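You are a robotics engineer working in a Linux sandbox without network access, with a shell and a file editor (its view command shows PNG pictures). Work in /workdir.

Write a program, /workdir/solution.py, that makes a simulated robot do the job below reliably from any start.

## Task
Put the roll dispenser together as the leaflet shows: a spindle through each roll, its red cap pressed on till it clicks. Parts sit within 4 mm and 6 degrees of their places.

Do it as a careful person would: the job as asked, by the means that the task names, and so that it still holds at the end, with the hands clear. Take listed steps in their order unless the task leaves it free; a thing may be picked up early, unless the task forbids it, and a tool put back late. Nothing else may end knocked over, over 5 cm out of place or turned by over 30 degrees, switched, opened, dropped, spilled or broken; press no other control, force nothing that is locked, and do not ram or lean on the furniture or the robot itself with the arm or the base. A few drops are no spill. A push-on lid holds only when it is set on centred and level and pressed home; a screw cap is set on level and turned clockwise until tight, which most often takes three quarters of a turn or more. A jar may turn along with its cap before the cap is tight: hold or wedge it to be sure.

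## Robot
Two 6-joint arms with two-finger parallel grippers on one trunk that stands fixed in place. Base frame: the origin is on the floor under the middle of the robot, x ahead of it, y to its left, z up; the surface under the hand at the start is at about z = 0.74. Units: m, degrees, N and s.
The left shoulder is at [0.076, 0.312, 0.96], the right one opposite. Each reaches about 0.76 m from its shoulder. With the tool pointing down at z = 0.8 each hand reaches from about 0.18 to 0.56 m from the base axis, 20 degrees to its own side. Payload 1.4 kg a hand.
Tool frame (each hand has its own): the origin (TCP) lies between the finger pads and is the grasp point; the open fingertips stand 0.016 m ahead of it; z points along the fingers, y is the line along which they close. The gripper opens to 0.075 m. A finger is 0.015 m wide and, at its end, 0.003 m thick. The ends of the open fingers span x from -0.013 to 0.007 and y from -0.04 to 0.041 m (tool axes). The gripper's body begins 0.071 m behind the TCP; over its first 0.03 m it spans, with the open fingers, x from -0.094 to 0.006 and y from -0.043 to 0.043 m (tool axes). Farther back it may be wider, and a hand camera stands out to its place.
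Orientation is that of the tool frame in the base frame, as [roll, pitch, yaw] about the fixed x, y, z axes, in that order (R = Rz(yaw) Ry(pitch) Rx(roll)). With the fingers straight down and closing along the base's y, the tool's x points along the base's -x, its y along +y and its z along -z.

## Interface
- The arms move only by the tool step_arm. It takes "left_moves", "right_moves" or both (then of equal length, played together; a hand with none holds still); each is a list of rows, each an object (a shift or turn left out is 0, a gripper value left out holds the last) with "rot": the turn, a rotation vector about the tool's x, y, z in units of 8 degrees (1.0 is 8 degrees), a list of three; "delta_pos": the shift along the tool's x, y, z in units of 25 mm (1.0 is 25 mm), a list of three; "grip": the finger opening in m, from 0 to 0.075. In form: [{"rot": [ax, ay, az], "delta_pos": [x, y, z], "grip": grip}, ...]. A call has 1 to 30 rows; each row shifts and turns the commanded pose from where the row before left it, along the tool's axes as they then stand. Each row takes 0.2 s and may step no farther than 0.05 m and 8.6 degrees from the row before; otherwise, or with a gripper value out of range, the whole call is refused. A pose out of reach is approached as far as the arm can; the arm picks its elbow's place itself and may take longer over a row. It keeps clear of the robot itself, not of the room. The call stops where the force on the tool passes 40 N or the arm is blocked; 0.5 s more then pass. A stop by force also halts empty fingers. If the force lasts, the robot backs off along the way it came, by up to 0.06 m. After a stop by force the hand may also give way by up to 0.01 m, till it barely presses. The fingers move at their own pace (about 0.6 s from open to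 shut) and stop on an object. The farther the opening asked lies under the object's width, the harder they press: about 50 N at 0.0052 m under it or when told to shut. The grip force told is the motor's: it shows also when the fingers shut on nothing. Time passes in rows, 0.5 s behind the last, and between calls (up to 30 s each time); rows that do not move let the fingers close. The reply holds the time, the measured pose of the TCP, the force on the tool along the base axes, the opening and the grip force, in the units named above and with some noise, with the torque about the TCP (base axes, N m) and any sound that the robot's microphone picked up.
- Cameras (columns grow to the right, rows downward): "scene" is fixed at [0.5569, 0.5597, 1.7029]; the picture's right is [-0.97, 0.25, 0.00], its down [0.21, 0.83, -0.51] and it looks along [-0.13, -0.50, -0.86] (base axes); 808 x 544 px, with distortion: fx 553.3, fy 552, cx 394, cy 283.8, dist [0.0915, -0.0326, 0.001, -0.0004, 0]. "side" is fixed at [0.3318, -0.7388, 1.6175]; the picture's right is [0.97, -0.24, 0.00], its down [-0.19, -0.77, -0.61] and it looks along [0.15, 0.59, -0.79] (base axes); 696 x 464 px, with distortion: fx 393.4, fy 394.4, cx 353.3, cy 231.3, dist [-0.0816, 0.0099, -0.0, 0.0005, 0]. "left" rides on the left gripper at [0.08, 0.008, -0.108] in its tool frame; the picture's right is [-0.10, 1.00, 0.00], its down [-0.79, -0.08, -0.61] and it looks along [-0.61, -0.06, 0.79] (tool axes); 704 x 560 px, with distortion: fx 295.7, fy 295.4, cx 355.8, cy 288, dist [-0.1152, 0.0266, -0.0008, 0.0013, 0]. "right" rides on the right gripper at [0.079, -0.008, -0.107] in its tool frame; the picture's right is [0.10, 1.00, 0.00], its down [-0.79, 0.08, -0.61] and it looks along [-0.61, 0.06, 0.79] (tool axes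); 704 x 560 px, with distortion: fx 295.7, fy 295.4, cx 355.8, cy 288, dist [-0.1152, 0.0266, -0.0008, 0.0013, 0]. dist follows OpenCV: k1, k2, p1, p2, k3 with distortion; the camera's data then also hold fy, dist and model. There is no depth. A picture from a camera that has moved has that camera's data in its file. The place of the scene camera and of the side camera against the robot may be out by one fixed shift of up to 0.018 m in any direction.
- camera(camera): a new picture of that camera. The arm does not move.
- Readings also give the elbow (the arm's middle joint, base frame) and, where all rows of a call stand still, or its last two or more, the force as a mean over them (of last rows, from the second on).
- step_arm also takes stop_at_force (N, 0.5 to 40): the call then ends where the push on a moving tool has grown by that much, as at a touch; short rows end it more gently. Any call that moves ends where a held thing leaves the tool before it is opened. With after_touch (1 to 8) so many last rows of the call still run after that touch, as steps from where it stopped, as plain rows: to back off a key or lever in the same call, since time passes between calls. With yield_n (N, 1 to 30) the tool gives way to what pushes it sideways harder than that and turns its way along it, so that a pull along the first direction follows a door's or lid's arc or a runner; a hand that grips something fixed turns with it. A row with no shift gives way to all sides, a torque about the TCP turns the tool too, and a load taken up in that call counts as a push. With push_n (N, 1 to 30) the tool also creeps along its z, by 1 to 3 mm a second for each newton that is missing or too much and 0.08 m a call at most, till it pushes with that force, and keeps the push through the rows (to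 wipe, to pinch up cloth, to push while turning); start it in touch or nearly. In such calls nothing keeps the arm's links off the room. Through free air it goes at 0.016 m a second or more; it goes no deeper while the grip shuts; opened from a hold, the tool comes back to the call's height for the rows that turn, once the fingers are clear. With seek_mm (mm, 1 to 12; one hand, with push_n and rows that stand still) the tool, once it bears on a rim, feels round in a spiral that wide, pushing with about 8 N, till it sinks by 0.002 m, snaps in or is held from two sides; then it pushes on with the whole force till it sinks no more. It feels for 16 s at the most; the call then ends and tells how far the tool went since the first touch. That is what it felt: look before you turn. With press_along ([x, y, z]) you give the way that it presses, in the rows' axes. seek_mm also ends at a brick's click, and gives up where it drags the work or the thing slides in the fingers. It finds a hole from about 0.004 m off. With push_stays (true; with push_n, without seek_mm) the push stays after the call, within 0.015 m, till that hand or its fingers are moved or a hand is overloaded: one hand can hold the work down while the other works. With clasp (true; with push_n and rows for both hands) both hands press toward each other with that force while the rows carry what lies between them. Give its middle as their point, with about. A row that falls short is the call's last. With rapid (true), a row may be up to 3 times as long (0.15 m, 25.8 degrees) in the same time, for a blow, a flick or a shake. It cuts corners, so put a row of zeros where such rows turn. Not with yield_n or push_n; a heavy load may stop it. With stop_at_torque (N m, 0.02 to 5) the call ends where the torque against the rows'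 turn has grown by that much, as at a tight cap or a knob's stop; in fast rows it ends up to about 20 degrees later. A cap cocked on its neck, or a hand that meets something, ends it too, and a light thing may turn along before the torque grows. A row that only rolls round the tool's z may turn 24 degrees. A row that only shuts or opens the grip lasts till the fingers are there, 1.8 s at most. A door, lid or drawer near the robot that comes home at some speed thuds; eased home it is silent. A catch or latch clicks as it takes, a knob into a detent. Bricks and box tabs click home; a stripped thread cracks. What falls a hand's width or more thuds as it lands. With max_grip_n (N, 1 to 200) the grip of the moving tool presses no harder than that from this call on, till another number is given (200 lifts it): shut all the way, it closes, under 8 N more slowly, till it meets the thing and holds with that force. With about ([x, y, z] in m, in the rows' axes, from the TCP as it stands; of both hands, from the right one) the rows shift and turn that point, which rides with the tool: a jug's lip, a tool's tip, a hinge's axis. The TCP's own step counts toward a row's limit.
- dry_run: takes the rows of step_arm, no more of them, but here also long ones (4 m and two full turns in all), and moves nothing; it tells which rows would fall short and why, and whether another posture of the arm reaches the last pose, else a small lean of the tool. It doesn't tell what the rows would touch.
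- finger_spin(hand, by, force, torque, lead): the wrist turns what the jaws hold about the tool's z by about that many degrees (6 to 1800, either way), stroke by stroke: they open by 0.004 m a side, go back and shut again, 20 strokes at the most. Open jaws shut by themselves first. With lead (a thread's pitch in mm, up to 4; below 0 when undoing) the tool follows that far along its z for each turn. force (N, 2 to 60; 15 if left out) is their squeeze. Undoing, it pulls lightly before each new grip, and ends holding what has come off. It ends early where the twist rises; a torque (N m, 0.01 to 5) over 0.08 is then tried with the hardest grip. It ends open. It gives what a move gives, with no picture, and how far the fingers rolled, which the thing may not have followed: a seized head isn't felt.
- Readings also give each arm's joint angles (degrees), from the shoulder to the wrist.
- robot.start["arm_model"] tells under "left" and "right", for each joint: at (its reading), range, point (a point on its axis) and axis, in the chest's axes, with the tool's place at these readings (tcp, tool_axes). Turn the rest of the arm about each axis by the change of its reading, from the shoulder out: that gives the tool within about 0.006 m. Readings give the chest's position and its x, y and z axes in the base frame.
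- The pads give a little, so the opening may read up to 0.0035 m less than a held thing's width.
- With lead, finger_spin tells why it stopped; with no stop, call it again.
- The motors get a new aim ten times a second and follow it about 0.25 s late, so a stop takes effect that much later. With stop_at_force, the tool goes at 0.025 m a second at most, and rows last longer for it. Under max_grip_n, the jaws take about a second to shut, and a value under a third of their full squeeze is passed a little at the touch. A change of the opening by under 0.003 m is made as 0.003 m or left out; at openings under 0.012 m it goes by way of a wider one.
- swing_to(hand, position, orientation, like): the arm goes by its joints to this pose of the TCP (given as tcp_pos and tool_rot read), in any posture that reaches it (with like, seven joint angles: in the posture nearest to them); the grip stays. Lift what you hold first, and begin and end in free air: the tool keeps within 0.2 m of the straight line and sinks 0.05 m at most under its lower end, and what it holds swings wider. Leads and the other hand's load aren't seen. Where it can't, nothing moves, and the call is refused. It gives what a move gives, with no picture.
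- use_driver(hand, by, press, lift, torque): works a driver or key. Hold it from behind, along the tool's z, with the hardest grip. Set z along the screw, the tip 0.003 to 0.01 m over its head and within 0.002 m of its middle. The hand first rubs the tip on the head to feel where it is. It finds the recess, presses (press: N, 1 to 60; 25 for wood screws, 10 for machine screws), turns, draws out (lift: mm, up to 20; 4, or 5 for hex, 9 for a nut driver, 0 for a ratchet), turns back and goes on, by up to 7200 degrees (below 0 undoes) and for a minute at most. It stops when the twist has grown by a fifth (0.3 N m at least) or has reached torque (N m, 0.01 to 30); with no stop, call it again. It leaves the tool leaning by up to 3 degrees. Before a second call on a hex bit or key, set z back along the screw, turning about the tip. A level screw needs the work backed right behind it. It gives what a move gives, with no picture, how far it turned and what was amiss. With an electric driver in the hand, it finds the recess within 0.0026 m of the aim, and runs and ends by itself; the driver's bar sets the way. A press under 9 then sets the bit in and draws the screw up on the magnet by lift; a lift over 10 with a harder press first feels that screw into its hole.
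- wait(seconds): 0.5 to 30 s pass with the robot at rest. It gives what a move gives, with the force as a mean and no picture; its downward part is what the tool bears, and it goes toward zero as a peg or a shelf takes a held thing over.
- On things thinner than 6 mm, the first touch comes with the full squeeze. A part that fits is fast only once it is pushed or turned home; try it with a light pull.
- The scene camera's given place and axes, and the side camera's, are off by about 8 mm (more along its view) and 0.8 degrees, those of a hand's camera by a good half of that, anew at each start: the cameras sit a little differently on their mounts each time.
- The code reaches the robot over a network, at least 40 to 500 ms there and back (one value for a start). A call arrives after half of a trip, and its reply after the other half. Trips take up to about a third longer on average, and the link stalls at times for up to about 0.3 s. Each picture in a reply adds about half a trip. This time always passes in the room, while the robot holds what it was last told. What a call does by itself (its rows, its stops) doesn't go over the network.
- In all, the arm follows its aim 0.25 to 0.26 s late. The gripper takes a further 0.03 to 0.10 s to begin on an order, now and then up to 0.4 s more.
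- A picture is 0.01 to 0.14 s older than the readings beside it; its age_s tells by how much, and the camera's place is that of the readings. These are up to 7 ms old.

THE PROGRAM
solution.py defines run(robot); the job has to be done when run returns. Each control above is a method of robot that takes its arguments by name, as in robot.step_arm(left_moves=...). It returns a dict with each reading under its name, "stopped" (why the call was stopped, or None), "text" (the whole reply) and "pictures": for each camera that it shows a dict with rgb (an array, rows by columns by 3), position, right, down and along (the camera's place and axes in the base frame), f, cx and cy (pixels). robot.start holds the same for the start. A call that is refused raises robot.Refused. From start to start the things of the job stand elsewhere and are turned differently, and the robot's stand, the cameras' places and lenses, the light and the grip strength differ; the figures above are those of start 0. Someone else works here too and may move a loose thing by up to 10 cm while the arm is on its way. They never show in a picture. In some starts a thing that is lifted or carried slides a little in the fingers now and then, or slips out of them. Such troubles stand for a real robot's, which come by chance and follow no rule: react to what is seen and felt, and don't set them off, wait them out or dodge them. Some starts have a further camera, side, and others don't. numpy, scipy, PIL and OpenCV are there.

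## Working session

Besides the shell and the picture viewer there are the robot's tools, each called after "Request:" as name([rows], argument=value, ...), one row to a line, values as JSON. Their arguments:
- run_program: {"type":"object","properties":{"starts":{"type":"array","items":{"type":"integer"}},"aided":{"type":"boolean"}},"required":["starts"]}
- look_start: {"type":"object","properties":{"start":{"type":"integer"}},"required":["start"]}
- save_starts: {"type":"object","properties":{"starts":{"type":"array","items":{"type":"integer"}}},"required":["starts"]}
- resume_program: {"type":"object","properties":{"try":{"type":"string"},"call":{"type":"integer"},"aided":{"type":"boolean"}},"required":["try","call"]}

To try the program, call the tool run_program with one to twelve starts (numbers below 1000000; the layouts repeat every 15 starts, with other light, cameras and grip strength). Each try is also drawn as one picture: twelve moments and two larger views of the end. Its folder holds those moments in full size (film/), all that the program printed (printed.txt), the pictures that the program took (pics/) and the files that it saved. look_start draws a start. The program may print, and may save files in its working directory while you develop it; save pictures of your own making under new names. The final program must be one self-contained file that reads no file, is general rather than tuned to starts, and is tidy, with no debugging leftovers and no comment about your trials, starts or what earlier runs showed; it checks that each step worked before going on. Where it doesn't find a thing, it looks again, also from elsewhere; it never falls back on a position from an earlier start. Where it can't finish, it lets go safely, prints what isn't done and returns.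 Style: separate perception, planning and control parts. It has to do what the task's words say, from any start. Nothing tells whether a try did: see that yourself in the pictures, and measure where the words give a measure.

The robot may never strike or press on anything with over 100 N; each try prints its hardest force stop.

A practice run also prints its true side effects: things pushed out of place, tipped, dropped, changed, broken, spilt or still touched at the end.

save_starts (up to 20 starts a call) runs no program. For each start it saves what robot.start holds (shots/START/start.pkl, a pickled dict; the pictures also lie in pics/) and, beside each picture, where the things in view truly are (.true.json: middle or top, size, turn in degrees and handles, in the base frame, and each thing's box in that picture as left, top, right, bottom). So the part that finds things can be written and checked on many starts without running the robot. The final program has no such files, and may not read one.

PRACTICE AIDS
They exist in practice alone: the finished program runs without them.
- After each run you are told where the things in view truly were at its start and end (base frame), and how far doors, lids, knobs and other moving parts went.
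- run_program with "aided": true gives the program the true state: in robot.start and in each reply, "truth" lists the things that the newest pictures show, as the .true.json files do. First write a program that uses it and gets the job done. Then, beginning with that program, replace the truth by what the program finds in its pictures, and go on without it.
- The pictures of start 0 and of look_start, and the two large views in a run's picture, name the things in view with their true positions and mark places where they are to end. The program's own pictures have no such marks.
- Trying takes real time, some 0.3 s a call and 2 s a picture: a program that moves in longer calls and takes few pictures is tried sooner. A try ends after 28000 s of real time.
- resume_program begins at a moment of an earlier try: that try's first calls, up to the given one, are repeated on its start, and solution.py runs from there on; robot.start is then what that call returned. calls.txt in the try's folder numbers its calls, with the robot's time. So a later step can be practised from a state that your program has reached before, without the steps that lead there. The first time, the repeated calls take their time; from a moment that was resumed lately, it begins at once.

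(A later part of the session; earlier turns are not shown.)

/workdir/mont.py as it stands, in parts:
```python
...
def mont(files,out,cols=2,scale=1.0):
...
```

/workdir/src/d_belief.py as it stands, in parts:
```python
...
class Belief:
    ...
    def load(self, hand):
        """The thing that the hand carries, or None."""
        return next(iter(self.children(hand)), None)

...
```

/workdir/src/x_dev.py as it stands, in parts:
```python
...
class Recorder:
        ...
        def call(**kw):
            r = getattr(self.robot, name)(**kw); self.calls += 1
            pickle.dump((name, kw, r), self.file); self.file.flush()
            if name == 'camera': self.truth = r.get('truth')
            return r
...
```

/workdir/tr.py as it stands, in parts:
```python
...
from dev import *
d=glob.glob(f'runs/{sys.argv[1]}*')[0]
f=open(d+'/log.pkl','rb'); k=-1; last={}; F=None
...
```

```bash
cd /workdir; cat src/i_arms.py; cat src/x_dev.py
```

```text
# ======================================================================================
# Control
# ======================================================================================
class Trouble(Exception):
    """A step didn't work; the message says what was seen or felt."""


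class Crowded(Trouble):
    """The robot kept a hand short of its aim, as it does to keep the arms apart."""


Push = namedtuple('Push', 'force point')
NO_PUSH = Push(np.zeros(3), np.zeros(3))
TOOL_POINTS = ((0, 0, 0), (0.05, 0, 0), (0, 0.05, 0))


def lead_for(push, q):
    """The angles by which the motors have to lead the joints for the tool to exert a push."""
    T, points, axes = chain(q)
    return np.cross(axes, apply(T, push.point) - points) @ push.force / JOINT_STIFFNESS


def within_limits(q):
    return np.clip(q, JOINT_LOW + (0, 0, ELBOW_KINK, 0, 0, 0), JOINT_HIGH)


class Arms:
    """Moves the tools to where they truly are to be, and keeps the belief's readings fresh.

    The joints are springs: to bear a load, each motor's aim has to lead its joint by some angle.
    """
    ROW_TIME, ROW_TURN, ROW_SHIFT = 0.2, 8 * DEG, 0.025

    def __init__(self, robot, belief):
        self.robot, self.belief = robot, belief
        self.push, self.clicks = dict.fromkeys(HANDS, NO_PUSH), 0
        self.take(robot.start)
        self.aim = dict(belief.read_joints)

    def take(self, reply):
        self.reply = reply
        self.clicks += any(word in str(reply.get('heard')) for word in ('snap', 'click'))
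        for hand in HANDS:
            self.belief.set_reading(hand, self.reading(hand))
            self.belief.opening[hand] = reply[f'{hand}_width']

    def reading(self, hand):
        R = Rotation.from_euler('xyz', self.reply[f'{hand}_tool_rot'], degrees=True).as_matrix()
        return pose(self.reply[f'{hand}_tcp_pos'], R)

    def spare_lead(self, hand):
        """The lead beyond what the hand's push takes, which friction and unknown loads take up."""
        q = self.belief.read_joints[hand]
        return self.aim[hand] - q - lead_for(self.push[hand], q)

    def aims(self, hand, joints, speed, ease=False):
        """The motors' aims, row by row, that go through these true joint angles; with ease they shed the spare lead."""
        way = np.vstack([self.belief.joints(hand), *joints]) - self.belief.local[f'joints {hand}']
        way = np.vstack([way[0], *(joint_line(a, b, 2 * DEG) for a, b in zip(way, way[1:]))])
        spare = np.outer(np.linspace(1, 1 - ease, len(way)), self.spare_lead(hand))
        way += [lead_for(self.push[hand], q) for q in way] + spare
        way[1:] = within_limits(way[1:])
        poses = [chain(q)[0] for q in way]
        twists = np.array([twist_between(a, b) for a, b in zip(poses, poses[1:])])
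        turns = np.maximum(norm(twists[:, 3:], axis=1), 0.9 * np.abs(np.diff(way, axis=0)).max(1))
        shares = np.maximum(norm(twists[:, :3], axis=1) / (speed * self.ROW_TIME),
                            turns / (self.ROW_TURN * min(1, speed / 0.15)))
        clock = np.r_[0, np.cumsum(shares + 1e-9)]
        ticks = np.linspace(0, clock[-1], int(clock[-1]) + 2)[1:]
        return list(np.transpose([np.interp(ticks, clock, q) for q in way.T]))

    def rows(self, hand, aims):
        poses = [chain(q)[0] for q in [self.aim[hand], *aims]]
        steps = [inverse(a) @ b for a, b in zip(poses, poses[1:])]
        return [{'rot': list(turn_vector(step[:3, :3]) / self.ROW_TURN),
                 'delta_pos': list(step[:3, 3] / self.ROW_SHIFT)} for step in steps]

    def play(self, aims, grips=None, **options):
        """Moves the hands through rows of aims of one length; returns the trouble that cut this short, if any."""
        for first in range(0, len(next(iter(aims.values()))), 30):
            moves = {f'{hand}_moves': self.rows(hand, own[first:first + 30]) for hand, own in aims.items()}
            for hand, opening in (grips or {}).items():
                moves[f'{hand}_moves'][0]['grip'] = opening
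            try:
                self.take(self.robot.step_arm(**moves, **options))
            except self.robot.Refused as refusal:
                raise Trouble(f'a move was refused: {refusal}') from None
            stopped = self.reply['stopped']
            short = [hand for hand in aims if f'{hand} hand out of reach' in self.reply['text']]
            if stopped:
                self.push.update(dict.fromkeys(aims, NO_PUSH))
                self.take(self.robot.wait(seconds=1))
            for hand, own in aims.items():
                q = self.belief.read_joints[hand]
                self.aim[hand] = q + lead_for(self.push[hand], q) if stopped or hand in short else own[:first + 30][-1]
            self.check_loads()
            if stopped or short:
                return Trouble(f'a move was {stopped}') if stopped else Crowded(f'the {short[0]} hand was kept short')
        return None

    def check_loads(self):
        for hand in HANDS:
            load = self.belief.load(hand)
            if load and self.belief.opening[hand] < 0.6 * HOLDS[load].width:
                self.belief.let_fall(load)
                raise Trouble(f'the {load} is no longer in the {hand} hand')

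    def joints_for(self, hand, tools):
        joints, room = self.belief.joints_for(hand, tools)
        if np.min(room) < min(self.belief.joints_for(hand, self.belief.pose(hand))[1], 0) - 1.5 * DEG:
            raise Trouble(f'the {hand} hand cannot reach there')
        return joints

    def way_to(self, hand, tool, opening=None):
        return plan_way(self.belief, hand, self.joints_for(hand, tool), max(self.belief.opening[hand], opening or 0))

    def travel(self, hand, way, opening=None, speed=0.19):
        """Goes through the air along a planned way."""
        empty = not self.belief.load(hand)
        trouble = self.play({hand: self.aims(hand, way, speed, empty)}, None if opening is None else {hand: opening})
        if trouble and self.miss(hand, self.belief.tool_at(hand, way[-1])) > 0.025:
            raise trouble
        if empty and np.abs(self.spare_lead(hand)).max() > 1.2 * DEG:
            self.aim[hand] = self.belief.read_joints[hand]

    def line(self, hand, *tools, speed=0.08, ease=False):
        """Goes along straight lines through the poses."""
        corners = [self.belief.pose(hand), *tools]
        poses = [T for a, b in zip(corners, corners[1:]) for T in line_of_poses(a, b, 0.01)]
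        trouble = self.play({hand: self.aims(hand, self.joints_for(hand, poses), speed, ease)})
        if trouble and not (isinstance(trouble, Crowded) and self.miss(hand, tools[-1]) < 3 * MM):
            raise trouble

    def miss(self, hand, tool, points=TOOL_POINTS):
        """How far the worst of these points of the tool's frame is from where the pose would have it."""
        return norm(apply(self.belief.pose(hand), points) - apply(tool, points), axis=1).max()

    def settle(self, hand, tool, tolerance=1.5 * MM, points=TOOL_POINTS[:1]):
        """Works off what the soft joints fall short by."""
        for _ in range(3):
            if self.miss(hand, tool, points) > tolerance:
                self.line(hand, tool)

    def aim_for(self, hand, push):
        q = self.belief.read_joints[hand]
        return within_limits(q + self.spare_lead(hand) + lead_for(push, q))

    def can_keep(self, pushes):
        """Whether the aims stay so near to the tools that the robot doesn't take the arms for blocked."""
        return all(norm((chain(self.aim_for(hand, push))[0] - chain(self.belief.read_joints[hand])[0])[:3, 3]) < 0.092
                   for hand, push in pushes.items())

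    def have_room(self, pushes):
        """Whether the joints' ranges allow for the leads that the pushes take."""
        aims = np.array([q + lead_for(pushes[hand], q) for hand, q in self.belief.read_joints.items()])
        return np.abs(aims - within_limits(aims)).max() < 3 * DEG

    def exert(self, pushes, sharply=False):
        """Changes the hands' pushes (forces in the base frame, at points of the tools) without moving them."""
        goals = {hand: self.aim_for(hand, push) for hand, push in pushes.items()}
        count = int(max(norm(goals[hand] - self.aim[hand]) for hand in goals) / ((23 if sharply else 2.5) * DEG)) + 1
        self.push.update(pushes)
        aims = {hand: list(np.linspace(self.aim[hand], goals[hand], count + 1)[1:]) for hand in goals}
        return self.play(aims, rapid=sharply)

    def grip(self, hand, opening, force=200):
        self.play({hand: [self.aim[hand]]}, {hand: opening}, max_grip_n=force)
        return self.belief.opening[hand]
import pickle, time, os, traceback
np.set_printoptions(precision=1, suppress=True, linewidth=200)
TW = np.array([MM]*3+[DEG]*3)
KIND={'dispenser frame':['frame'],'spindle rest':['rest'],'food bag refill':['green roll'],'cling film refill':['white roll'],'baking paper refill':['brown roll'],'guide bar':['bar'],'spindle':list(SPINDLES),'end cap':list(CAPS)}
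TRACE = open('trace.txt', 'w')
def say(*a):
    print(*a, file=TRACE, flush=True)
class Recorder:
    def __init__(self, robot):
        self.robot, self.start, self.Refused, self.calls = robot, robot.start, robot.Refused, 0
        self.file = open('log.pkl', 'wb'); pickle.dump(('start', {}, robot.start), self.file); self.truth = robot.start.get('truth')
    def __getattr__(self, name):
        def call(**kw):
            r = getattr(self.robot, name)(**kw); self.calls += 1
            pickle.dump((name, kw, r), self.file); self.file.flush()
            if name == 'camera': self.truth = r.get('truth')
            return r
        return call
def short(n): return n.replace('spindle ', 's').replace(' roll', '').replace('ap ', '')
def compare(B, TR, names=THINGS):
    out = []
    for n in names:
        if not B.knows(n): out.append(short(n)+':-'); continue
        T = B.pose(n); c = [t for t in TR or [] if n in KIND.get(t['name'], []) and 'centre' in t]
        if not c: out.append('%s:(%d,%d,%d/%d)' % (short(n), *(T[:3, 3]/MM).round(), round(heading(T)/DEG))); continue
        t = min(c, key=lambda t: norm(t['centre'][:2]-T[:2, 3])); yaw = t['yaw']-(90 if n in SPINDLES+CAPS else 0)
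        d = (apply(T, (0, 0, .029 if n == 'frame' else .012 if n == 'rest' else 0))-t['centre'])/MM
        out.append('%s:%d,%d,%d/%d' % (short(n), *d.round(), round(wrap(heading(T)/DEG-yaw, 180 if n in ROLLS+('bar', 'rest') else 360))))
    return ' '.join(out)
def stack():
    return [f.name for f in traceback.extract_stack() if f.filename.endswith('solution.py') or f.filename == '<string>']
class DevArms(Arms):
    drop = None   # rows of carrying left till the load is let fall
    def play(self, aims, grips=None, **options):
        try:
            hand = next(iter(aims)); load = self.belief.load(hand)
            if self.drop is not None and load and load != 'frame' and len(aims) == 1 and not grips and not norm(self.push[hand].force):
                own = aims[hand]
                if self.drop >= len(own): self.drop -= len(own)
                else:
                    k = self.drop; self.drop = None
                    if k > 27: super().play({hand: own[:k - 5]}); own = own[k - 5:]; k = 5
                    rows = self.rows(hand, own[:k + 2]); rows[k]['grip'] = min(OPEN, self.belief.opening[hand] + 0.016)
                    self.take(self.robot.step_arm(**{hand + '_moves': rows})); self.aim[hand] = self.belief.read_joints[hand]
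                    self.take(self.robot.wait(seconds=0.5))
                    say('DROP', load, 'at', (self.belief.pose(load)[:3, 3] / MM).round())
                    self.belief.opening[hand] = 0.0
                    self.check_loads()
            return super().play(aims, grips, **options)
        finally:
            r, B = self.reply, self.belief
            for h in aims:
                load = B.load(h); rel = ''
                if load and load != 'frame' and B.knows('frame'):
                    T = B.relative(load, 'frame')[0]
                    if norm(T[:3, 3]) < 0.32:
                        rel = 'on frame %s %s' % (apply(T, (-.133, 0, 0) if load in SPINDLES else (-.09, 0, 0) if load not in CAPS else (0, 0, 0))/MM, apply(T, (.111, 0, 0))/MM if load in SPINDLES else apply(T, (.09, 0, 0))/MM if load not in CAPS else T[:3, 0]/DEG)
                say('  %d t%.0f %s %s n%d at%s F%s w%.1f lead%s push%.0f' % (self.robot.calls, r['time'], '>'.join([f.name for f in traceback.extract_stack()][-4:-1]), h[0].upper(), len(aims[h]), (B.pose(h)[:3, 3]/MM).round().astype(int), np.round(r[h+'_wrist_force']).astype(int), r[h+'_width']/MM, np.round(self.spare_lead(h)/DEG).astype(int), norm(self.push[h].force)), rel, r['stopped'] or '', r.get('heard') or '')
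class DevJob(Job):
    def __init__(self, robot):
        super().__init__(Recorder(robot))
        self.arms = DevArms(self.robot, self.belief)
        self.steps_run = 0
    def state(self):
        return ({k: v for k, v in self.belief.__dict__.items() if k != 'shapes'}, {k: v for k, v in self.eyes.__dict__.items() if k != 'belief'},
                {'aim': self.arms.aim, 'push': {h: tuple(p) for h, p in self.arms.push.items()}}, {k: v for k, v in self.__dict__.items() if k not in ('robot', 'belief', 'eyes', 'arms') and not callable(v)})
    def load(self, path):
        b, e, a, j = pickle.load(open(path, 'rb')); self.belief.__dict__.update(b); self.eyes.__dict__.update(e); self.arms.aim = a['aim']; self.__dict__.update(j)
        self.begin = lambda: None
    def look(self, camera, wanted=()):
        picture = self.robot.camera(camera=camera)['pictures'][camera]
        pickle.dump(self.state()+(wanted,), open('pre%d.pkl' % self.robot.calls, 'wb'))
        before, t = set(self.belief.known()), time.process_time()
        seen = self.eyes.see(camera, picture, self.arms.reading(camera) if camera in HANDS else None, wanted)
        B = self.belief; lost = [n for n in before if not B.knows(n)]
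        say('%d LOOK %s by %s %.1fs' % (self.robot.calls, camera, traceback.extract_stack()[-2].name, time.process_time()-t), compare(B, self.robot.truth, [n for n in THINGS if n in seen and n != 'leaflet']),
            *(['MISSED', n] for n in wanted if n not in seen), *(['LOST', n] for n in lost))
        return seen
    def attempt(self, work, *a):
        try:
            work(*a); return True
        except Exception as trouble:
            say('TROUBLE', repr(trouble), [f.name for f in traceback.extract_tb(trouble.__traceback__)]); print('Setback', repr(trouble), 'call', self.robot.calls)
            if not isinstance(trouble, Trouble): say(traceback.format_exc())
            self.troubles = getattr(self, 'troubles', 0) + 1
            if self.troubles > MOST_TROUBLES: raise Enough(str(trouble))
            return False
def traced(name):
    def method(self, *a, **k):
        pickle.dump(self.state(), open('step%d.pkl' % self.robot.calls, 'wb'))
        say('==== %s%s after call %d t%.0f' % (name, a, self.robot.calls, self.arms.reply['time']))
        return getattr(Job, name)(self, *a, **k)
    return method
for _name in ('look_for_fallen', 'place_frame', 'seat_roll', 'adjust', 'fit_spindle', 'fit_cap', 'fit_bar', 'inspect'):
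    setattr(DevJob, _name, traced(_name))
RESUME, MOST_TROUBLES = None, 9
class Enough(Exception): pass
def run(robot):
    job = DevJob(robot)
    if RESUME: job.load(RESUME)
    try: job.run()
    except Exception: traceback.print_exc(limit=-5); say(traceback.format_exc())
    say('END', job.robot.calls, compare(job.belief, job.robot.truth))
    for n in job.belief.children('frame'): say('   ', n, job.belief.local[n][:3, 3]/MM)
```

```bash
cd /workdir; ls runs/020_start80/pics | head -80 | tr '\n' ' '; cat mont.py; cat rl.py
```

```text
000_left.json 000_left.png 000_right.json 000_right.png 000_scene.json 000_scene.png 000_side.json 000_side.png 004_scene.json 004_scene.png 005_side.json 005_side.png 008_right.json 008_right.png 010_right.json 010_right.png 013_left.json 013_left.png 017_left.json 017_left.png 020_scene.json 020_scene.png 021_side.json 021_side.png 024_right.json 024_right.png 044_right.json 044_right.png 048_left.json 048_left.png 056_left.json 056_left.png 057_scene.json 057_scene.png 060_left.json 060_left.png 067_left.json 067_left.png 071_right.json 071_right.png 079_right.json 079_right.png 082_right.json 082_right.png 090_right.json 090_right.png 093_right.json 093_right.png 1001_left.json 1001_left.png 1012_left.json 1012_left.png 1017_left.json 1017_left.png 101_right.json 101_right.png 1021_scene.json 1021_scene.png 1022_side.json 1022_side.png 108_right.json 108_right.png 111_right.json 111_right.png 119_right.json 119_right.png 122_right.json 122_right.png 132_left.json 132_left.png 135_left.json 135_left.png 158_right.json 158_right.png 161_right.json 161_right.png 169_left.json 169_left.png 175_left.json 175_left.png import sys,cv2,numpy as np,os
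def mont(files,out,cols=2,scale=1.0):
    ims=[]
    for f in files:
        im=cv2.imread(f) if isinstance(f,str) else f
        if isinstance(f,str): cv2.putText(im,os.path.basename(f),(5,20),0,0.6,(0,255,255),2)
        ims.append(cv2.resize(im,None,fx=scale,fy=scale,interpolation=cv2.INTER_AREA if scale<1 else cv2.INTER_CUBIC))
    h=max(i.shape[0] for i in ims); w=max(i.shape[1] for i in ims)
    rows=(len(ims)+cols-1)//cols
    M=np.zeros((rows*h,cols*w,3),np.uint8)
    for k,i in enumerate(ims):
        M[k//cols*h:k//cols*h+i.shape[0],k%cols*w:k%cols*w+i.shape[1]]=i
    cv2.imwrite(out,M)
if __name__=='__main__':
    mont(sys.argv[4:],sys.argv[1],int(sys.argv[2]),float(sys.argv[3]))
# replay a look: rl.py run call [who] ; draws before/after
from dev import *
run,call=sys.argv[1],int(sys.argv[2]); who=sys.argv[3].split(',') if len(sys.argv)>3 else True
d=glob.glob(f'runs/{run}*')[0]
def entry(d,call):
    f=open(d+'/log.pkl','rb')
    for k in range(call+1): e=pickle.load(f)
    return e
name,kw,r=entry(d,call); cam=kw['camera']; p=r['pictures'][cam]
B,E=load_state(f'{d}/pre{call}.pkl'); wanted=pickle.load(open(f'{d}/pre{call}.pkl','rb'))[-1]
chatty(E,who)
t=time.time(); seen=E.see(cam,p,None,wanted); print(seen,'%.1f'%(time.time()-t))
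for n in B.children('frame'): print(n,B.local[n][:3,3]/MM)
cv2.imwrite('v/a.png',drawn(B,E,cam,p,z=float(os.environ.get('Z',1.6))))
```

```bash
cd /workdir; cat src/j_hands.py
```

```text
# ======================================================================================
# Control: looking, taking and laying down
# ======================================================================================
PARKING = {hand: pose((0.27, 0.42 * SIDE[hand], 0.97), TOOL_DOWN) for hand in HANDS}
SURVEY = [(hand, pose((x, y * SIDE[hand], z), tool_turn(*np.multiply(angles, (SIDE[hand], 1, SIDE[hand])) * DEG)))
          for hand in ('right', 'left')
          for x, y, z, *angles in ((0.36, 0.36, 0.95, 0, 10, 0), (0.40, 0.12, 0.93, -25, 20, 50))]


class Handler:
    """The skills that all steps of the job share."""

    def __init__(self, robot):
        self.robot, self.belief = robot, Belief()
        self.eyes, self.arms = Eyes(self.belief), Arms(robot, self.belief)
        self.fixed_cameras = [name for name in FIXED_CAMERAS if name in robot.start['pictures']]

    # ---- moving ----
    def go(self, hand, tool, opening=None, beside_other=False):
        """Brings a hand to a pose; the other one makes way unless they are to work together."""
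        belief, arms, other = self.belief, self.arms, OTHER[hand]
        if arms.miss(hand, tool) < 0.015 and (opening is None or abs(opening - belief.opening[hand]) < 3 * MM):
            return arms.settle(hand, tool, points=TOOL_POINTS)
        if not beside_other and norm(belief.pose(other)[:2, 3] - tool[:2, 3]) < 0.33:
            self.park(other)
        way = arms.way_to(hand, tool, opening)
        if way is None and not beside_other:
            self.park(other)
            way = arms.way_to(hand, tool, opening)
        if way is None:
            raise Trouble(f'the {hand} hand has no clear way')
        try:
            return arms.travel(hand, way, opening)
        except Crowded:
            if beside_other or arms.miss(other, PARKING[other]) < 0.03:
                raise
            self.park(other)
            return self.go(hand, tool, opening, beside_other=True)

    def park(self, hand):
        """Takes an empty hand out of the way; where the other arm hems it in, that one goes first."""
        try:
            self.retire(hand)
        except Crowded:
            self.retire(OTHER[hand])
            self.retire(hand)

    def retire(self, hand):
        if self.arms.miss(hand, PARKING[hand]) > 0.03 and not self.belief.load(hand):
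            way = self.arms.way_to(hand, PARKING[hand])
            self.arms.travel(hand, way or [self.arms.joints_for(hand, PARKING[hand])], speed=0.19 if way else 0.08)

    def back_off(self, hand, distance=HOVER):
        """Draws the fingers back as far as the joints allow, or else upward."""
        tool = self.belief.pose(hand)
        ways = [[backed(tool, along), shifted(backed(tool, along), EZ * up)]
                for along, up in ((distance, 0), (0.03, distance - 0.03), (0.0, distance), (0.03, 0))]
        rooms = [min(self.belief.joints_for(hand, way)[1].min(), 0) for way in ways]
        self.arms.line(hand, *ways[np.argmax(rooms)], ease=True)

    # ---- looking ----
    def look(self, camera, wanted=()):
        picture = self.robot.camera(camera=camera)['pictures'][camera]
        return self.eyes.see(camera, picture, self.arms.reading(camera) if camera in HANDS else None, wanted)

    def look_from_afar(self):
        for hand in HANDS:
            self.park(hand)
        return set().union(*map(self.look, self.fixed_cameras))

    def free_hands(self):
        return [hand for hand in HANDS if not self.belief.load(hand)]

    def look_at(self, targets, rays, wanted=(), distances=(0.2, 0.26, 0.32)):
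        """Looks at some points with a free hand's camera, along one of the rays."""
        view = plan_view(self.belief, self.free_hands(), np.array(targets), rays, distances)
        if view is None:
            return set()
        self.go(*view, OPEN)
        return self.look(view[0], wanted)

    def look_over(self, point, wanted=(), tilts=(15, 35), distances=(0.26, 0.32)):
        """Looks down on the table round a point."""
        targets = np.r_[point[:2], TABLE] + np.vstack([np.zeros(3), lattice((-0.1, 0.1), (-0.1, 0.1), [0])])
        return self.look_at(targets, downward(np.arange(8) * np.pi / 4, tilts), wanted, distances)

    def survey(self, wanted=None):
        """Looks over the table with each free hand, which also shows how its joints' readings are off."""
        for hand, tool in SURVEY:
            if hand in self.free_hands() and not (wanted and self.belief.knows(wanted)):
                if self.belief.joints_for(hand, tool)[1] > 0 and Space(self.belief, hand).hand_gaps(tool, OPEN) > 0.02:
                    self.go(hand, tool, OPEN)
                    self.look(hand)

    def find(self, name):
        """Looks for a thing that isn't where it was believed to be, from one place after another."""
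        belief = self.belief
        if (self.look_for_fallen if name in belief.fallen else self.look_for_moved)(name):
            return
        belief.forget(name)
        self.look_from_afar()
        self.survey(name)
        if not belief.knows(name):
            belief.let_fall(name)
            raise Trouble(f'the {name} is nowhere to be seen')

    def look_for_moved(self, name):
        """Returns whether it saw the thing; a part on the frame counts as there till its place shows empty."""
        belief = self.belief
        if any(name in self.look(camera, [name]) for camera in self.fixed_cameras):
            return True
        place = belief.pose(name)[:3, 3] if belief.knows(name) else belief.lost_at.get(name)
        return place is not None and name in self.look_over(place, [name]) or belief.parent.get(name) == 'frame'

    def look_for_fallen(self, name):
        """The same for a part that may lie anyhow: the far cameras only tell where to take a near look."""
        belief = self.belief
        belief.forget(name)
        self.look_from_afar()
        belief.forget(name)
        seen_at, fell_at = belief.lost_at[name], belief.fallen[name]
        for place, tilts in ((seen_at, (0, 15)), (fell_at, (25,)), (seen_at, (35, 50))):
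            belief.lost_at[name] = place
            if name in self.look_over(place, [name], tilts, (0.33, 0.38)):
                return True
        return False

    def need(self, *names):
        for name in names:
            if not self.belief.knows(name):
                self.find(name)

    def tell_mouth(self, name):
        """Looks at a loose cap's ends till it is plain which one is open."""
        belief = self.belief
        for tilts in ((50, 60), (35, 45), (55, 65)):
            if name not in lying_about(belief, CAPS) or belief.mouth_votes[name] >= 0.6:
                return
            cap = belief.pose(name)
            azimuths = heading(cap) + np.array([-20, 0, 20, 160, 180, 200]) * DEG
            self.look_at([cap[:3, 3]], downward(azimuths, tilts), [name])
        belief.mouth_votes[name] = max(belief.mouth_votes[name], 0.6 * belief.knows(name))

    # ---- taking ----
    def approach(self, name, plan):
        """Hovers over a thing till the plan, given the last one, agrees with what the hand's camera shows."""
        belief, choice, looked, checked = self.belief, None, None, False
        for _ in range(7):
            self.tell_mouth(name)
            self.need(name, 'frame')
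            choice = plan(choice)
            if choice is None:
                return None
            tool = pick_station(belief, name).places[choice.picks[0], 0] @ choice.grasp
            if looked == choice.hand and self.arms.miss(choice.hand, backed(tool, HOVER)) < 0.012:
                return choice.hand, tool
            self.go(choice.hand, backed(tool, HOVER), pick_station(belief, name).opening)
            looked = choice.hand
            if name not in self.look(choice.hand, [name]) and not checked:
                self.find(name)
                checked = True
        raise Trouble(f'the {name} does not stay where it is seen')

    def take(self, name, hands, grasps, targets, choose=choose_grasp):
        """Grips a thing in a way that suits the stations that it goes to; returns the hand, or None if none does."""
        belief = self.belief

        def plan(last):
            stations = [pick_station(belief, name), *targets()]
            kept = last and keep_grasp(belief, last.hand, last.grasp, stations)
            return kept or choose(belief, hands, grasps, stations)
        ready = self.approach(name, plan)
        if ready is None:
            return None
        hand, tool = ready
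        self.close_in(hand, tool, name)
        return hand

    def close_in(self, hand, tool, name):
        """Goes down onto a thing and shuts the fingers on it."""
        arms, hold, opening = self.arms, HOLDS[name], self.belief.opening[hand]
        arms.line(hand, backed(tool, 0.03), speed=0.07)
        arms.settle(hand, backed(tool, 0.03), 3 * MM)
        arms.line(hand, tool, speed=0.06)
        if arms.miss(hand, tool) < 7 * MM:
            arms.settle(hand, tool)
            if -4 * MM < arms.grip(hand, 0.0, hold.force) - hold.width < 3 * MM:
                return
        arms.grip(hand, opening)
        self.back_off(hand)
        raise Trouble(f'the {hand} hand did not get hold of the {name}')

    def lift(self, hand, name, height=0.06):
        self.belief.grasped(name, hand)
        tool = self.belief.pose(hand)
        if self.belief.joints_for(hand, shifted(tool, EZ * height))[1] > 0:
            self.arms.line(hand, shifted(tool, EZ * 0.02), shifted(tool, EZ * height), speed=0.07)
        else:
            self.arms.line(hand, shifted(backed(tool, 0.01), EZ * 0.01), backed(tool, height), speed=0.07)

    def fetch(self, name, targets):
        """Takes a thing up for fitting; one that lies awkwardly is first laid down elsewhere."""
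        for _ in range(3):
            hand = self.take(name, *FITTING[name], targets)
            if hand:
                self.lift(hand, name)
                return hand
            self.shift(name, [self.belief.pose('frame')], targets())
        raise Trouble(f'no grasp fits the {name}')

    def shift(self, name, sites, targets=()):
        """Lays a thing on its side at a free spot that is clear of the frame's work at the sites."""
        on_end = stands_on_end(self.belief, name)

        def station():
            return tipping_station(self.belief, name) if on_end else spot_station(self.belief, name, sites, targets)
        spots = station()
        hand = self.take(name, HANDS, TIPPING if on_end else SHIFTING[name], lambda: [spots], any_grasp)
        if hand:
            self.lift(hand, name)
            self.lay_down(hand, station())
        else:
            self.hook(name)

    def hook(self, name):
        """Draws a thing that no grasp reaches nearer with the shut fingers."""
        for step in range(3):
            plan = plan_hook(self.belief, name)
            if plan is None:
                raise Trouble(f'the {name} is out of reach')
            hand, first, last = plan
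            if step and self.arms.miss(hand, backed(first, HOVER)) < 0.012:
                break
            self.go(hand, backed(first, HOVER), OPEN)
            self.look(hand, [name])
        self.go(hand, backed(first, HOVER), OPEN)
        self.arms.grip(hand, 0.0)
        self.arms.line(hand, backed(first, 0.03), first, speed=0.05)
        self.arms.settle(hand, first)
        self.arms.line(hand, last, speed=0.04)
        self.arms.line(hand, shifted(last, (first - last)[:3, 3] * 0.1))
        self.back_off(hand)
        self.belief.forget(name)
        self.find(name)

    # ---- laying down ----
    def route(self, hand, station):
        """The station's row of poses that suits the way in which the hand holds its load."""
        name = self.belief.load(hand)
        choice = keep_grasp(self.belief, hand, upright_grasp(self.belief.local[name]), [station])
        if choice is None:
            raise Trouble(f'the {name} cannot be brought there as it is held')
        return station.places[choice.picks[0]]

    def tool_for(self, hand, place):
        """The tool's pose that brings its load to a place."""
        return place @ upright_grasp(self.belief.local[self.belief.load(hand)])

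    def lay_down(self, hand, spots):
        belief, name = self.belief, self.belief.load(hand)
        spot, above = self.route(hand, spots)
        self.go(hand, self.tool_for(hand, above))
        self.look(hand)
        self.arms.line(hand, self.tool_for(hand, shifted(spot, EZ * 0.012)))
        self.arms.line(hand, self.tool_for(hand, shifted(spot, EZ * -0.002)), speed=0.04)
        belief.laid_down(name)
        self.let_go(hand, spots.opening)
        self.look(hand, [name])

    def let_go(self, hand, opening):
        self.arms.grip(hand, opening)
        self.back_off(hand)
```

```bash
cd /workdir; cat > pk.py <<'E'
# pk.py run out cols scale call... : montage of the pictures of those calls
import sys,pickle,glob,cv2,numpy as np
from mont import mont
d=glob.glob(f'runs/{sys.argv[1]}*')[0]; calls=list(map(int,sys.argv[5:])); ims={}
f=open(d+'/log.pkl','rb'); k=0
while k<=max(calls):
    name,kw,r=pickle.load(f)
    if k in calls:
        im=np.ascontiguousarray(r['pictures'][kw['camera']]['rgb'][:,:,::-1]); cv2.putText(im,f"{k} {kw['camera']}",(5,25),0,0.8,(0,255,255),2); ims[k]=im
    k+=1
mont([ims[c] for c in calls],sys.argv[2],int(sys.argv[3]),float(sys.argv[4]))
E
python3 pk.py 020_start80 v/m.png 2 1.0 260 275 291 324; grep -n "LOOK.*c1\|MISSED" runs/020_start80/trace.txt | cut -c1-200 | sed -n 1,70p
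```

```text
3:3 LOOK scene by look_from_afar 1.6s frame:10,10,0/0 rest:10,10,0/0 green:11,13,0/0 white:12,11,0/0 brown:12,12,0/0 bar:11,7,0/0 s1:9,11,0/0 s2:9,9,0/0 s3:12,9,0/0 c1:12,11,0/0 c2:12,12,0/1 ['LOST', 
4:4 LOOK side by look_from_afar 4.0s frame:11,10,0/0 rest:10,10,0/0 green:11,13,0/0 white:12,11,0/0 brown:12,12,0/0 bar:12,8,0/0 s3:12,7,2/0 c1:12,12,0/0 c2:12,12,0/0 c3:11,12,0/0
6:6 LOOK right by survey 2.3s frame:5,4,1/0 rest:5,3,0/0 green:6,7,0/0 white:7,5,0/0 brown:7,5,0/0 bar:7,1,0/0 s1:4,3,1/0 s2:5,2,1/0 s3:7,1,2/-1 c1:7,6,-1/0
8:8 LOOK right by survey 2.1s frame:5,3,1/0 rest:4,2,0/0 green:6,6,0/0 white:7,4,0/0 brown:6,4,0/0 bar:6,0,0/0 s1:3,2,1/0 s2:3,1,1/0 s3:4,-1,0/0 c1:6,5,0/0 c2:6,6,0/0
10:10 LOOK left by survey 1.5s frame:6,1,1/0 green:9,3,0/0 white:9,0,0/0 brown:8,1,0/0 c1:9,2,0/0 c2:9,3,0/0 c3:7,3,0/0
13:13 LOOK left by survey 1.2s frame:9,-4,1/0 green:13,-3,0/-1 white:12,-6,0/-1 brown:11,-6,0/-1 c1:13,-4,0/-1 c2:13,-3,0/0 c3:11,-2,0/0
15:15 LOOK scene by look_from_afar 3.8s frame:9,-4,1/0 rest:6,-6,1/0 green:13,-3,0/-1 white:12,-7,0/-1 brown:11,-6,0/-1 bar:5,-10,0/-1 s1:4,-6,1/0 s2:4,-7,1/0 c1:13,-4,0/-1 c2:13,-3,0/0 ['LOST', 'cap 
16:16 LOOK side by look_from_afar 3.2s frame:9,-4,1/0 rest:6,-6,1/0 green:13,-3,0/-1 white:12,-6,0/-1 brown:11,-5,0/-1 bar:5,-10,0/-1 s2:4,-8,1/0 s3:5,-10,0/0 c1:13,-4,0/-1 c2:13,-3,0/0 c3:10,-4,0/-17
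20:18 LOOK right by approach 1.8s frame:8,-5,1/0 white:11,-6,0/-1 brown:10,-5,0/-1 s1:3,-6,1/0 s2:4,-7,1/0 s3:4,-8,1/0 c1:12,-4,0/-1
38:36 LOOK left by approach 1.4s green:14,-2,0/-1 white:12,-6,0/-1 brown:12,-5,0/-1 c1:14,-4,0/-1 c2:13,-2,0/-1
44:42 LOOK left by line_up 8.3s rest:6,-6,1/0 green:12,-5,0/-1 brown:12,-6,0/0 bar:5,-10,0/-1 s2:5,-8,1/0 s3:4,-7,2/0 ['MISSED', 'frame']
45:43 LOOK scene by <genexpr> 1.5s frame:11,-4,0/0 rest:6,-7,1/0 green:11,-5,1/-1 white:13,-7,0/-1 brown:12,-6,0/0 bar:5,-10,0/-1 s1:5,-6,1/0 s2:5,-8,1/0 s3:5,-8,1/0 c1:14,-5,0/-1
84:80 LOOK right by line_up 1.5s frame:10,-4,0/0 green:10,-5,0/0 white:10,-4,0/0 brown:9,-3,0/-1 c1:13,-5,0/-1
91:87 LOOK right by confirm 1.4s frame:10,-4,0/0 green:10,-5,0/0 white:10,-4,1/0 brown:9,-3,-1/0 c1:13,-5,0/-1 c3:11,-4,-1/-179
94:89 LOOK right by approach 1.4s frame:10,-4,1/0 green:10,-5,0/0 white:10,-4,1/0 brown:9,-3,-1/0 c1:13,-5,0/-1 c3:11,-4,-1/-179
102:97 LOOK right by confirm 1.4s frame:10,-4,1/0 green:10,-5,0/0 white:10,-4,1/0 brown:10,-3,-1/0 c1:13,-5,0/-1 c3:11,-4,-1/-179
117:111 LOOK left by line_up 1.8s frame:10,-4,0/0 rest:6,-6,0/0 green:10,-5,0/0 white:10,-4,0/0 brown:10,-3,0/0 bar:5,-10,0/-1 s1:6,-4,0/1 s2:5,-7,1/0 s3:4,-6,1/1 c1:13,-4,0/-1
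154:147 LOOK left by line_up 2.2s frame:9,-4,1/0 rest:5,-6,0/0 green:10,-5,0/0 white:10,-4,0/0 brown:9,-3,-1/0 bar:4,-10,0/0 s1:9,-4,1/-1 s2:7,-6,-2/9 s3:4,-7,1/0 c1:13,-4,0/-1 c2:13,-3,0/-1 c3:11,-4,
211:202 LOOK left by approach 1.6s frame:9,-4,1/0 green:10,-5,0/0 white:9,-3,0/0 brown:9,-3,0/0 s1:9,-5,1/0 s2:8,-4,2/0 s3:9,-4,0/-1 c1:13,-5,0/-1 c3:11,-4,-1/0
246:231 LOOK left by approach 2.0s frame:10,-3,1/0 brown:10,-3,0/0 bar:4,-10,0/0 c1:13,-5,0/-1 c2:13,-3,0/-1
282:260 LOOK left by approach 3.9s frame:9,-3,2/0 rest:5,-7,0/0 white:9,-2,1/0 brown:9,-2,1/0 bar:4,-10,0/0 s3:10,-4,2/-1 c1:13,-5,0/-1 c2:11,-2,0/0 c3:10,-4,0/-1
297:275 LOOK left by press_cap 3.3s bar:4,-10,0/0 c1:20,-10,7/10 ['LOST', 'leaflet']
370:324 LOOK left by press_cap 2.9s c1:5,-17,-1/-76 c2:10,-4,4/0 c3:11,-5,6/0
458:384 LOOK left by lay_down 2.6s frame:12,-10,2/1 c3:9,-6,2/-1 ['MISSED', 'cap 1']
462:388 LOOK scene by take_stock 2.1s frame:10,-5,2/0 rest:5,-7,1/0 green:10,-6,2/-1 bar:4,-10,0/-1 s1:10,-5,3/0 c1:12,-5,2/-83 c3:11,-8,2/-1
463:389 LOOK side by take_stock 1.7s frame:10,-4,2/0 rest:6,-7,1/0 green:10,-5,1/-1 white:9,-5,1/0 brown:10,-2,1/0 bar:5,-10,0/-1 s1:9,-4,2/0 s2:8,-3,2/0 s3:10,-4,3/-1 c1:13,-4,1/-86 c2:11,-4,2/-2 c3:
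488:411 LOOK left by look_at 2.2s frame:10,-4,1/0 green:10,-6,1/0 white:10,-4,0/0 brown:10,-2,0/0 s3:10,-4,2/-1 c1:14,-5,1/-102 c2:11,-5,0/-2 c3:11,-5,1/-1
490:413 LOOK left by approach 3.2s frame:10,-4,1/0 green:9,-6,0/0 white:9,-4,0/-1 bar:4,-10,0/-1 c2:11,-5,0/-2 c3:11,-5,1/-1 ['MISSED', 'cap 1']
491:414 LOOK scene by <genexpr> 1.3s frame:10,-4,1/0 rest:6,-7,1/0 green:9,-6,0/0 white:9,-4,0/-1 brown:9,-3,0/0 bar:4,-10,0/-1 s1:9,-4,2/-1 s2:9,-3,1/0 s3:10,-4,2/-1 c1:14,-5,1/-101 c3:11,-6,0/-1
652:531 LOOK left by lay_down 3.0s frame:8,-7,1/0 bar:10,-14,0/-4 c2:9,-6,-1/0 c3:10,-6,-1/-1 ['MISSED', 'cap 1'] ['LOST', 'cap 1']
656:535 LOOK scene by take_stock 1.9s frame:8,-7,1/0 rest:6,-6,1/0 green:10,-5,0/0 bar:5,-10,0/-1 s1:9,-4,1/0 s2:8,-5,1/0 c1:14,-4,2/6 c3:11,-6,-1/-1
657:536 LOOK side by take_stock 1.7s frame:8,-6,1/0 rest:6,-7,1/0 green:10,-5,0/0 bar:5,-10,-1/-1 s1:8,-4,1/0 s2:7,-5,0/0 s3:-1,1,-13/18 c1:14,-4,2/5 c2:10,-6,-2/-1 c3:11,-5,-1/-1
660:538 LOOK left by look_at 1.4s frame:8,-6,1/0 rest:6,-6,1/0 green:10,-5,0/0 white:7,-4,0/-1 bar:5,-10,-1/-1 c1:13,-3,2/-160 c2:10,-6,-1/-1 c3:11,-6,-1/-1
662:540 LOOK left by approach 0.9s  ['MISSED', 'cap 1']
663:541 LOOK scene by <genexpr> 1.5s frame:9,-6,1/0 rest:6,-6,1/0 green:10,-5,0/0 bar:5,-10,-1/-1 s1:9,-4,1/0 s2:8,-5,1/0 c1:13,-3,2/-160 c3:11,-5,-1/-1
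670:548 LOOK right by approach 1.3s frame:9,-5,1/-1 green:10,-4,0/-1 white:8,-4,0/-1 s1:8,-4,1/0 s2:8,-5,1/0 ['MISSED', 'spindle 3']
671:549 LOOK scene by <genexpr> 1.7s frame:9,-5,1/-1 rest:6,-6,1/0 green:10,-5,0/-1 white:8,-4,0/-1 bar:5,-10,-1/-1 s1:9,-4,1/0 s2:8,-4,1/0 c2:11,-5,-1/-1 c3:12,-5,-1/-1 ['MISSED', 'spindle 3']
837:664 LOOK left by lay_down 2.2s frame:9,-1,1/0 green:10,-2,0/0 c3:11,-3,-1/-1 ['MISSED', 'cap 1']
841:668 LOOK scene by take_stock 1.9s frame:9,-1,1/0 rest:7,-4,1/0 green:10,-2,0/0 bar:6,-7,-1/-1 s1:8,-2,0/0 s2:7,-2,1/0 c1:15,-2,2/-165 c3:11,-3,-1/-1
842:669 LOOK side by take_stock 2.4s frame:9,-1,1/0 rest:6,-4,1/0 green:10,-2,0/0 white:9,-3,1/0 brown:8,-3,0/-1 bar:6,-7,-1/-1 s1:8,-2,0/0 s2:7,-2,1/0 s3:8,-10,4/-2 c1:15,-2,2/-163 c2:10,-1,-1/0 c3:1
867:691 LOOK right by approach 2.1s green:10,-3,0/0 white:10,-3,1/-1 brown:9,-2,0/0 s1:9,-3,0/0 s2:8,-3,1/0 c1:14,-2,2/-164 ['MISSED', 'spindle 3']
868:692 LOOK scene by <genexpr> 1.9s frame:9,-2,1/0 rest:6,-4,1/0 green:9,-3,0/0 white:9,-4,1/-1 brown:9,-2,0/0 bar:6,-7,-1/-1 s1:9,-2,0/0 s2:7,-3,1/0 c1:14,-2,2/-163 c2:11,-2,0/0 c3:11,-3,0/-1 ['MISS
869:693 LOOK side by <genexpr> 2.2s frame:9,-2,1/0 rest:7,-4,1/0 green:9,-2,0/0 white:9,-3,1/-1 brown:9,-2,0/0 bar:6,-7,-1/-1 s1:8,-2,0/0 s2:7,-2,1/0 c1:14,-2,2/-162 c3:11,-3,0/-1 ['MISSED', 'spindle 
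874:697 LOOK scene by take_stock 1.7s frame:9,-2,1/0 rest:6,-4,1/0 green:9,-2,0/0 bar:6,-7,-1/-1 s1:8,-2,0/0 s2:7,-3,1/0 c1:15,-2,2/-162 c3:11,-3,-1/-1
875:698 LOOK side by take_stock 1.9s frame:9,-2,1/0 rest:6,-4,1/0 green:9,-2,0/0 white:9,-3,1/-1 brown:9,-2,0/0 bar:6,-7,-1/-1 s1:8,-2,0/0 s2:7,-2,1/0 s3:8,-10,4/-2 c1:14,-2,2/-162 c2:11,-2,-1/-1 c3:1
878:700 LOOK right by approach 1.6s frame:9,-2,1/0 green:9,-2,0/0 white:9,-3,1/-1 brown:9,-2,0/0 s1:8,-2,0/0 s2:7,-2,1/0 ['MISSED', 'spindle 3']
879:701 LOOK scene by <genexpr> 1.5s frame:9,-2,1/0 rest:6,-4,1/0 green:9,-2,0/0 white:9,-4,1/0 brown:8,-2,0/0 bar:6,-7,-1/-1 s1:8,-2,0/0 s2:7,-2,1/0 c1:15,-2,2/-161 c2:11,-2,-1/-1 c3:11,-3,-1/-1 ['MI
880:702 LOOK side by <genexpr> 1.6s frame:9,-2,1/0 rest:6,-4,1/0 green:9,-2,0/0 white:9,-3,1/-1 brown:8,-2,0/0 bar:6,-7,-1/-1 s1:8,-2,0/0 s2:7,-2,1/0 s3:8,-9,4/-2 c1:15,-2,2/-161 c2:10,-3,0/-1 c3:11,-
890:712 LOOK right by confirm 1.9s frame:8,-4,1/0 green:9,-4,0/-1 white:9,-4,1/-1 brown:8,-3,0/-1 s1:7,-4,0/0 s2:6,-3,1/0 ['MISSED', 'spindle 3']
891:713 LOOK scene by <genexpr> 1.4s frame:9,-3,1/0 rest:6,-4,1/0 green:9,-3,0/0 white:9,-4,1/-1 brown:9,-2,0/0 bar:5,-7,-1/-1 s1:8,-2,-1/0 s2:7,-2,1/0 c1:15,-2,2/-161 c2:11,-3,0/-1 c3:11,-4,-1/-1 ['M
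892:714 LOOK side by <genexpr> 1.7s frame:8,-3,1/0 rest:6,-4,1/0 green:9,-3,0/0 white:9,-3,1/-1 brown:9,-2,0/0 bar:5,-7,-1/-1 s1:8,-2,-1/0 s2:7,-2,0/0 s3:8,-3,0/0 c1:15,-2,2/-161 c2:10,-3,0/-1 c3:11,-
895:716 LOOK left by look_at 4.0s frame:8,-2,1/0 rest:6,-4,1/0 green:9,-2,0/0 white:9,-2,0/-1 brown:9,-1,0/0 s3:7,-2,2/0 c1:12,-1,2/34 c2:10,-2,0/-1 c3:11,-3,-1/-1
897:718 LOOK left by approach 0.8s  ['MISSED', 'cap 1']
898:719 LOOK scene by <genexpr> 1.4s frame:9,-3,1/0 rest:6,-4,1/0 green:9,-3,0/0 white:9,-3,0/-1 brown:9,-2,0/0 bar:5,-7,-1/-1 s1:8,-2,-1/0 s2:7,-2,0/0 c1:12,-1,2/35 c2:10,-2,-1/-1 c3:11,-4,-1/-1
971:791 LOOK left by lay_down 0.9s  ['MISSED', 'cap 1']
975:795 LOOK scene by take_stock 1.9s frame:9,-2,1/0 rest:6,-4,1/0 green:7,-3,1/0 bar:5,-7,-1/-1 s1:7,-1,-1/0 s2:7,-2,0/0 c1:14,-2,2/37 c3:10,-3,-1/-1
976:796 LOOK side by take_stock 1.8s frame:8,-2,1/0 rest:6,-4,1/0 green:7,-2,1/0 white:8,-2,1/-1 brown:8,-1,0/-1 bar:5,-7,-1/-1 s1:7,-2,-1/0 s2:7,-2,0/0 s3:8,-3,2/-1 c1:14,-2,2/38 c2:9,-3,-1/0 c3:10,-
979:798 LOOK right by approach 1.4s frame:8,-2,0/0 green:8,-2,1/0 white:8,-3,0/-1 brown:8,-2,0/-1 s1:7,-2,-1/0 s2:7,-2,0/0 s3:8,-2,3/-1 c1:13,-2,2/38
989:808 LOOK right by confirm 2.0s frame:8,-3,1/0 green:8,-2,1/0 white:8,-3,0/-1 brown:8,-1,0/-1 s1:7,-2,-1/0 s2:7,-2,0/0 ['MISSED', 'spindle 3']
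990:809 LOOK scene by <genexpr> 2.0s frame:8,-3,1/0 rest:5,-4,1/0 green:8,-2,1/0 white:8,-3,1/-1 brown:8,-1,0/-1 bar:5,-7,-1/-1 s1:7,-2,-1/0 s2:7,-2,0/0 c1:13,-2,2/47 c2:9,-3,-1/-1 c3:10,-3,-1/-1 ['MI
991:810 LOOK side by <genexpr> 1.7s frame:8,-2,1/0 rest:6,-4,1/0 green:7,-2,1/0 white:8,-3,1/-1 brown:8,-1,0/-1 bar:5,-7,-1/-1 s1:7,-2,-1/0 s2:7,-2,0/0 s3:7,-2,-1/0 c1:12,-3,2/50 c2:9,-3,-1/-1 c3:10,-
994:812 LOOK left by look_at 4.4s frame:8,-2,0/0 rest:6,-4,1/0 green:8,-1,1/0 white:8,-2,0/-1 brown:8,-1,0/-1 bar:5,-7,-1/-1 s3:6,-2,1/0 c1:11,-1,2/-114 c2:9,-2,-1/-1 c3:10,-3,-1/-1
996:814 LOOK left by approach 1.1s  ['MISSED', 'cap 1']
997:815 LOOK scene by <genexpr> 1.9s frame:8,-2,0/0 rest:6,-4,1/0 green:8,-2,0/0 white:8,-3,0/-1 brown:8,-1,0/-1 bar:5,-7,-1/-1 s1:7,-2,-1/0 s2:7,-2,0/0 c1:11,-1,2/-114 c2:9,-2,-1/0 c3:10,-4,-1/-1
1067:884 LOOK left by lay_down 0.9s  ['MISSED', 'cap 1']
1071:888 LOOK scene by take_stock 1.8s frame:8,-2,0/0 rest:5,-4,1/0 green:7,-2,1/0 bar:5,-7,-1/-1 s1:7,-1,-1/0 s2:6,-2,0/0 c1:13,-2,2/-112 c3:9,-3,-1/-1
1072:889 LOOK side by take_stock 1.6s frame:7,-2,1/0 rest:5,-4,1/0 green:7,-2,1/0 white:7,-2,1/-1 brown:7,-1,0/-1 bar:5,-6,-1/-1 s1:7,-2,-1/0 s2:6,-2,1/0 s3:7,-2,2/-1 c1:13,-3,2/-111 c2:9,-2,0/0 c3:9,
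1075:891 LOOK left by look_at 1.4s frame:7,-2,1/0 rest:5,-4,1/0 green:7,-2,1/0 brown:7,-1,0/-1 c1:11,-1,2/83 c2:9,-2,-1/0 c3:9,-3,-1/-1
1077:893 LOOK left by approach 0.8s  ['MISSED', 'cap 1']
1078:894 LOOK scene by <genexpr> 1.6s frame:8,-2,1/0 rest:5,-4,1/0 green:7,-2,1/0 bar:4,-6,-1/-1 s1:7,-2,-1/0 s2:6,-2,1/0 c1:11,-1,2/83 c3:9,-3,-1/-1
```

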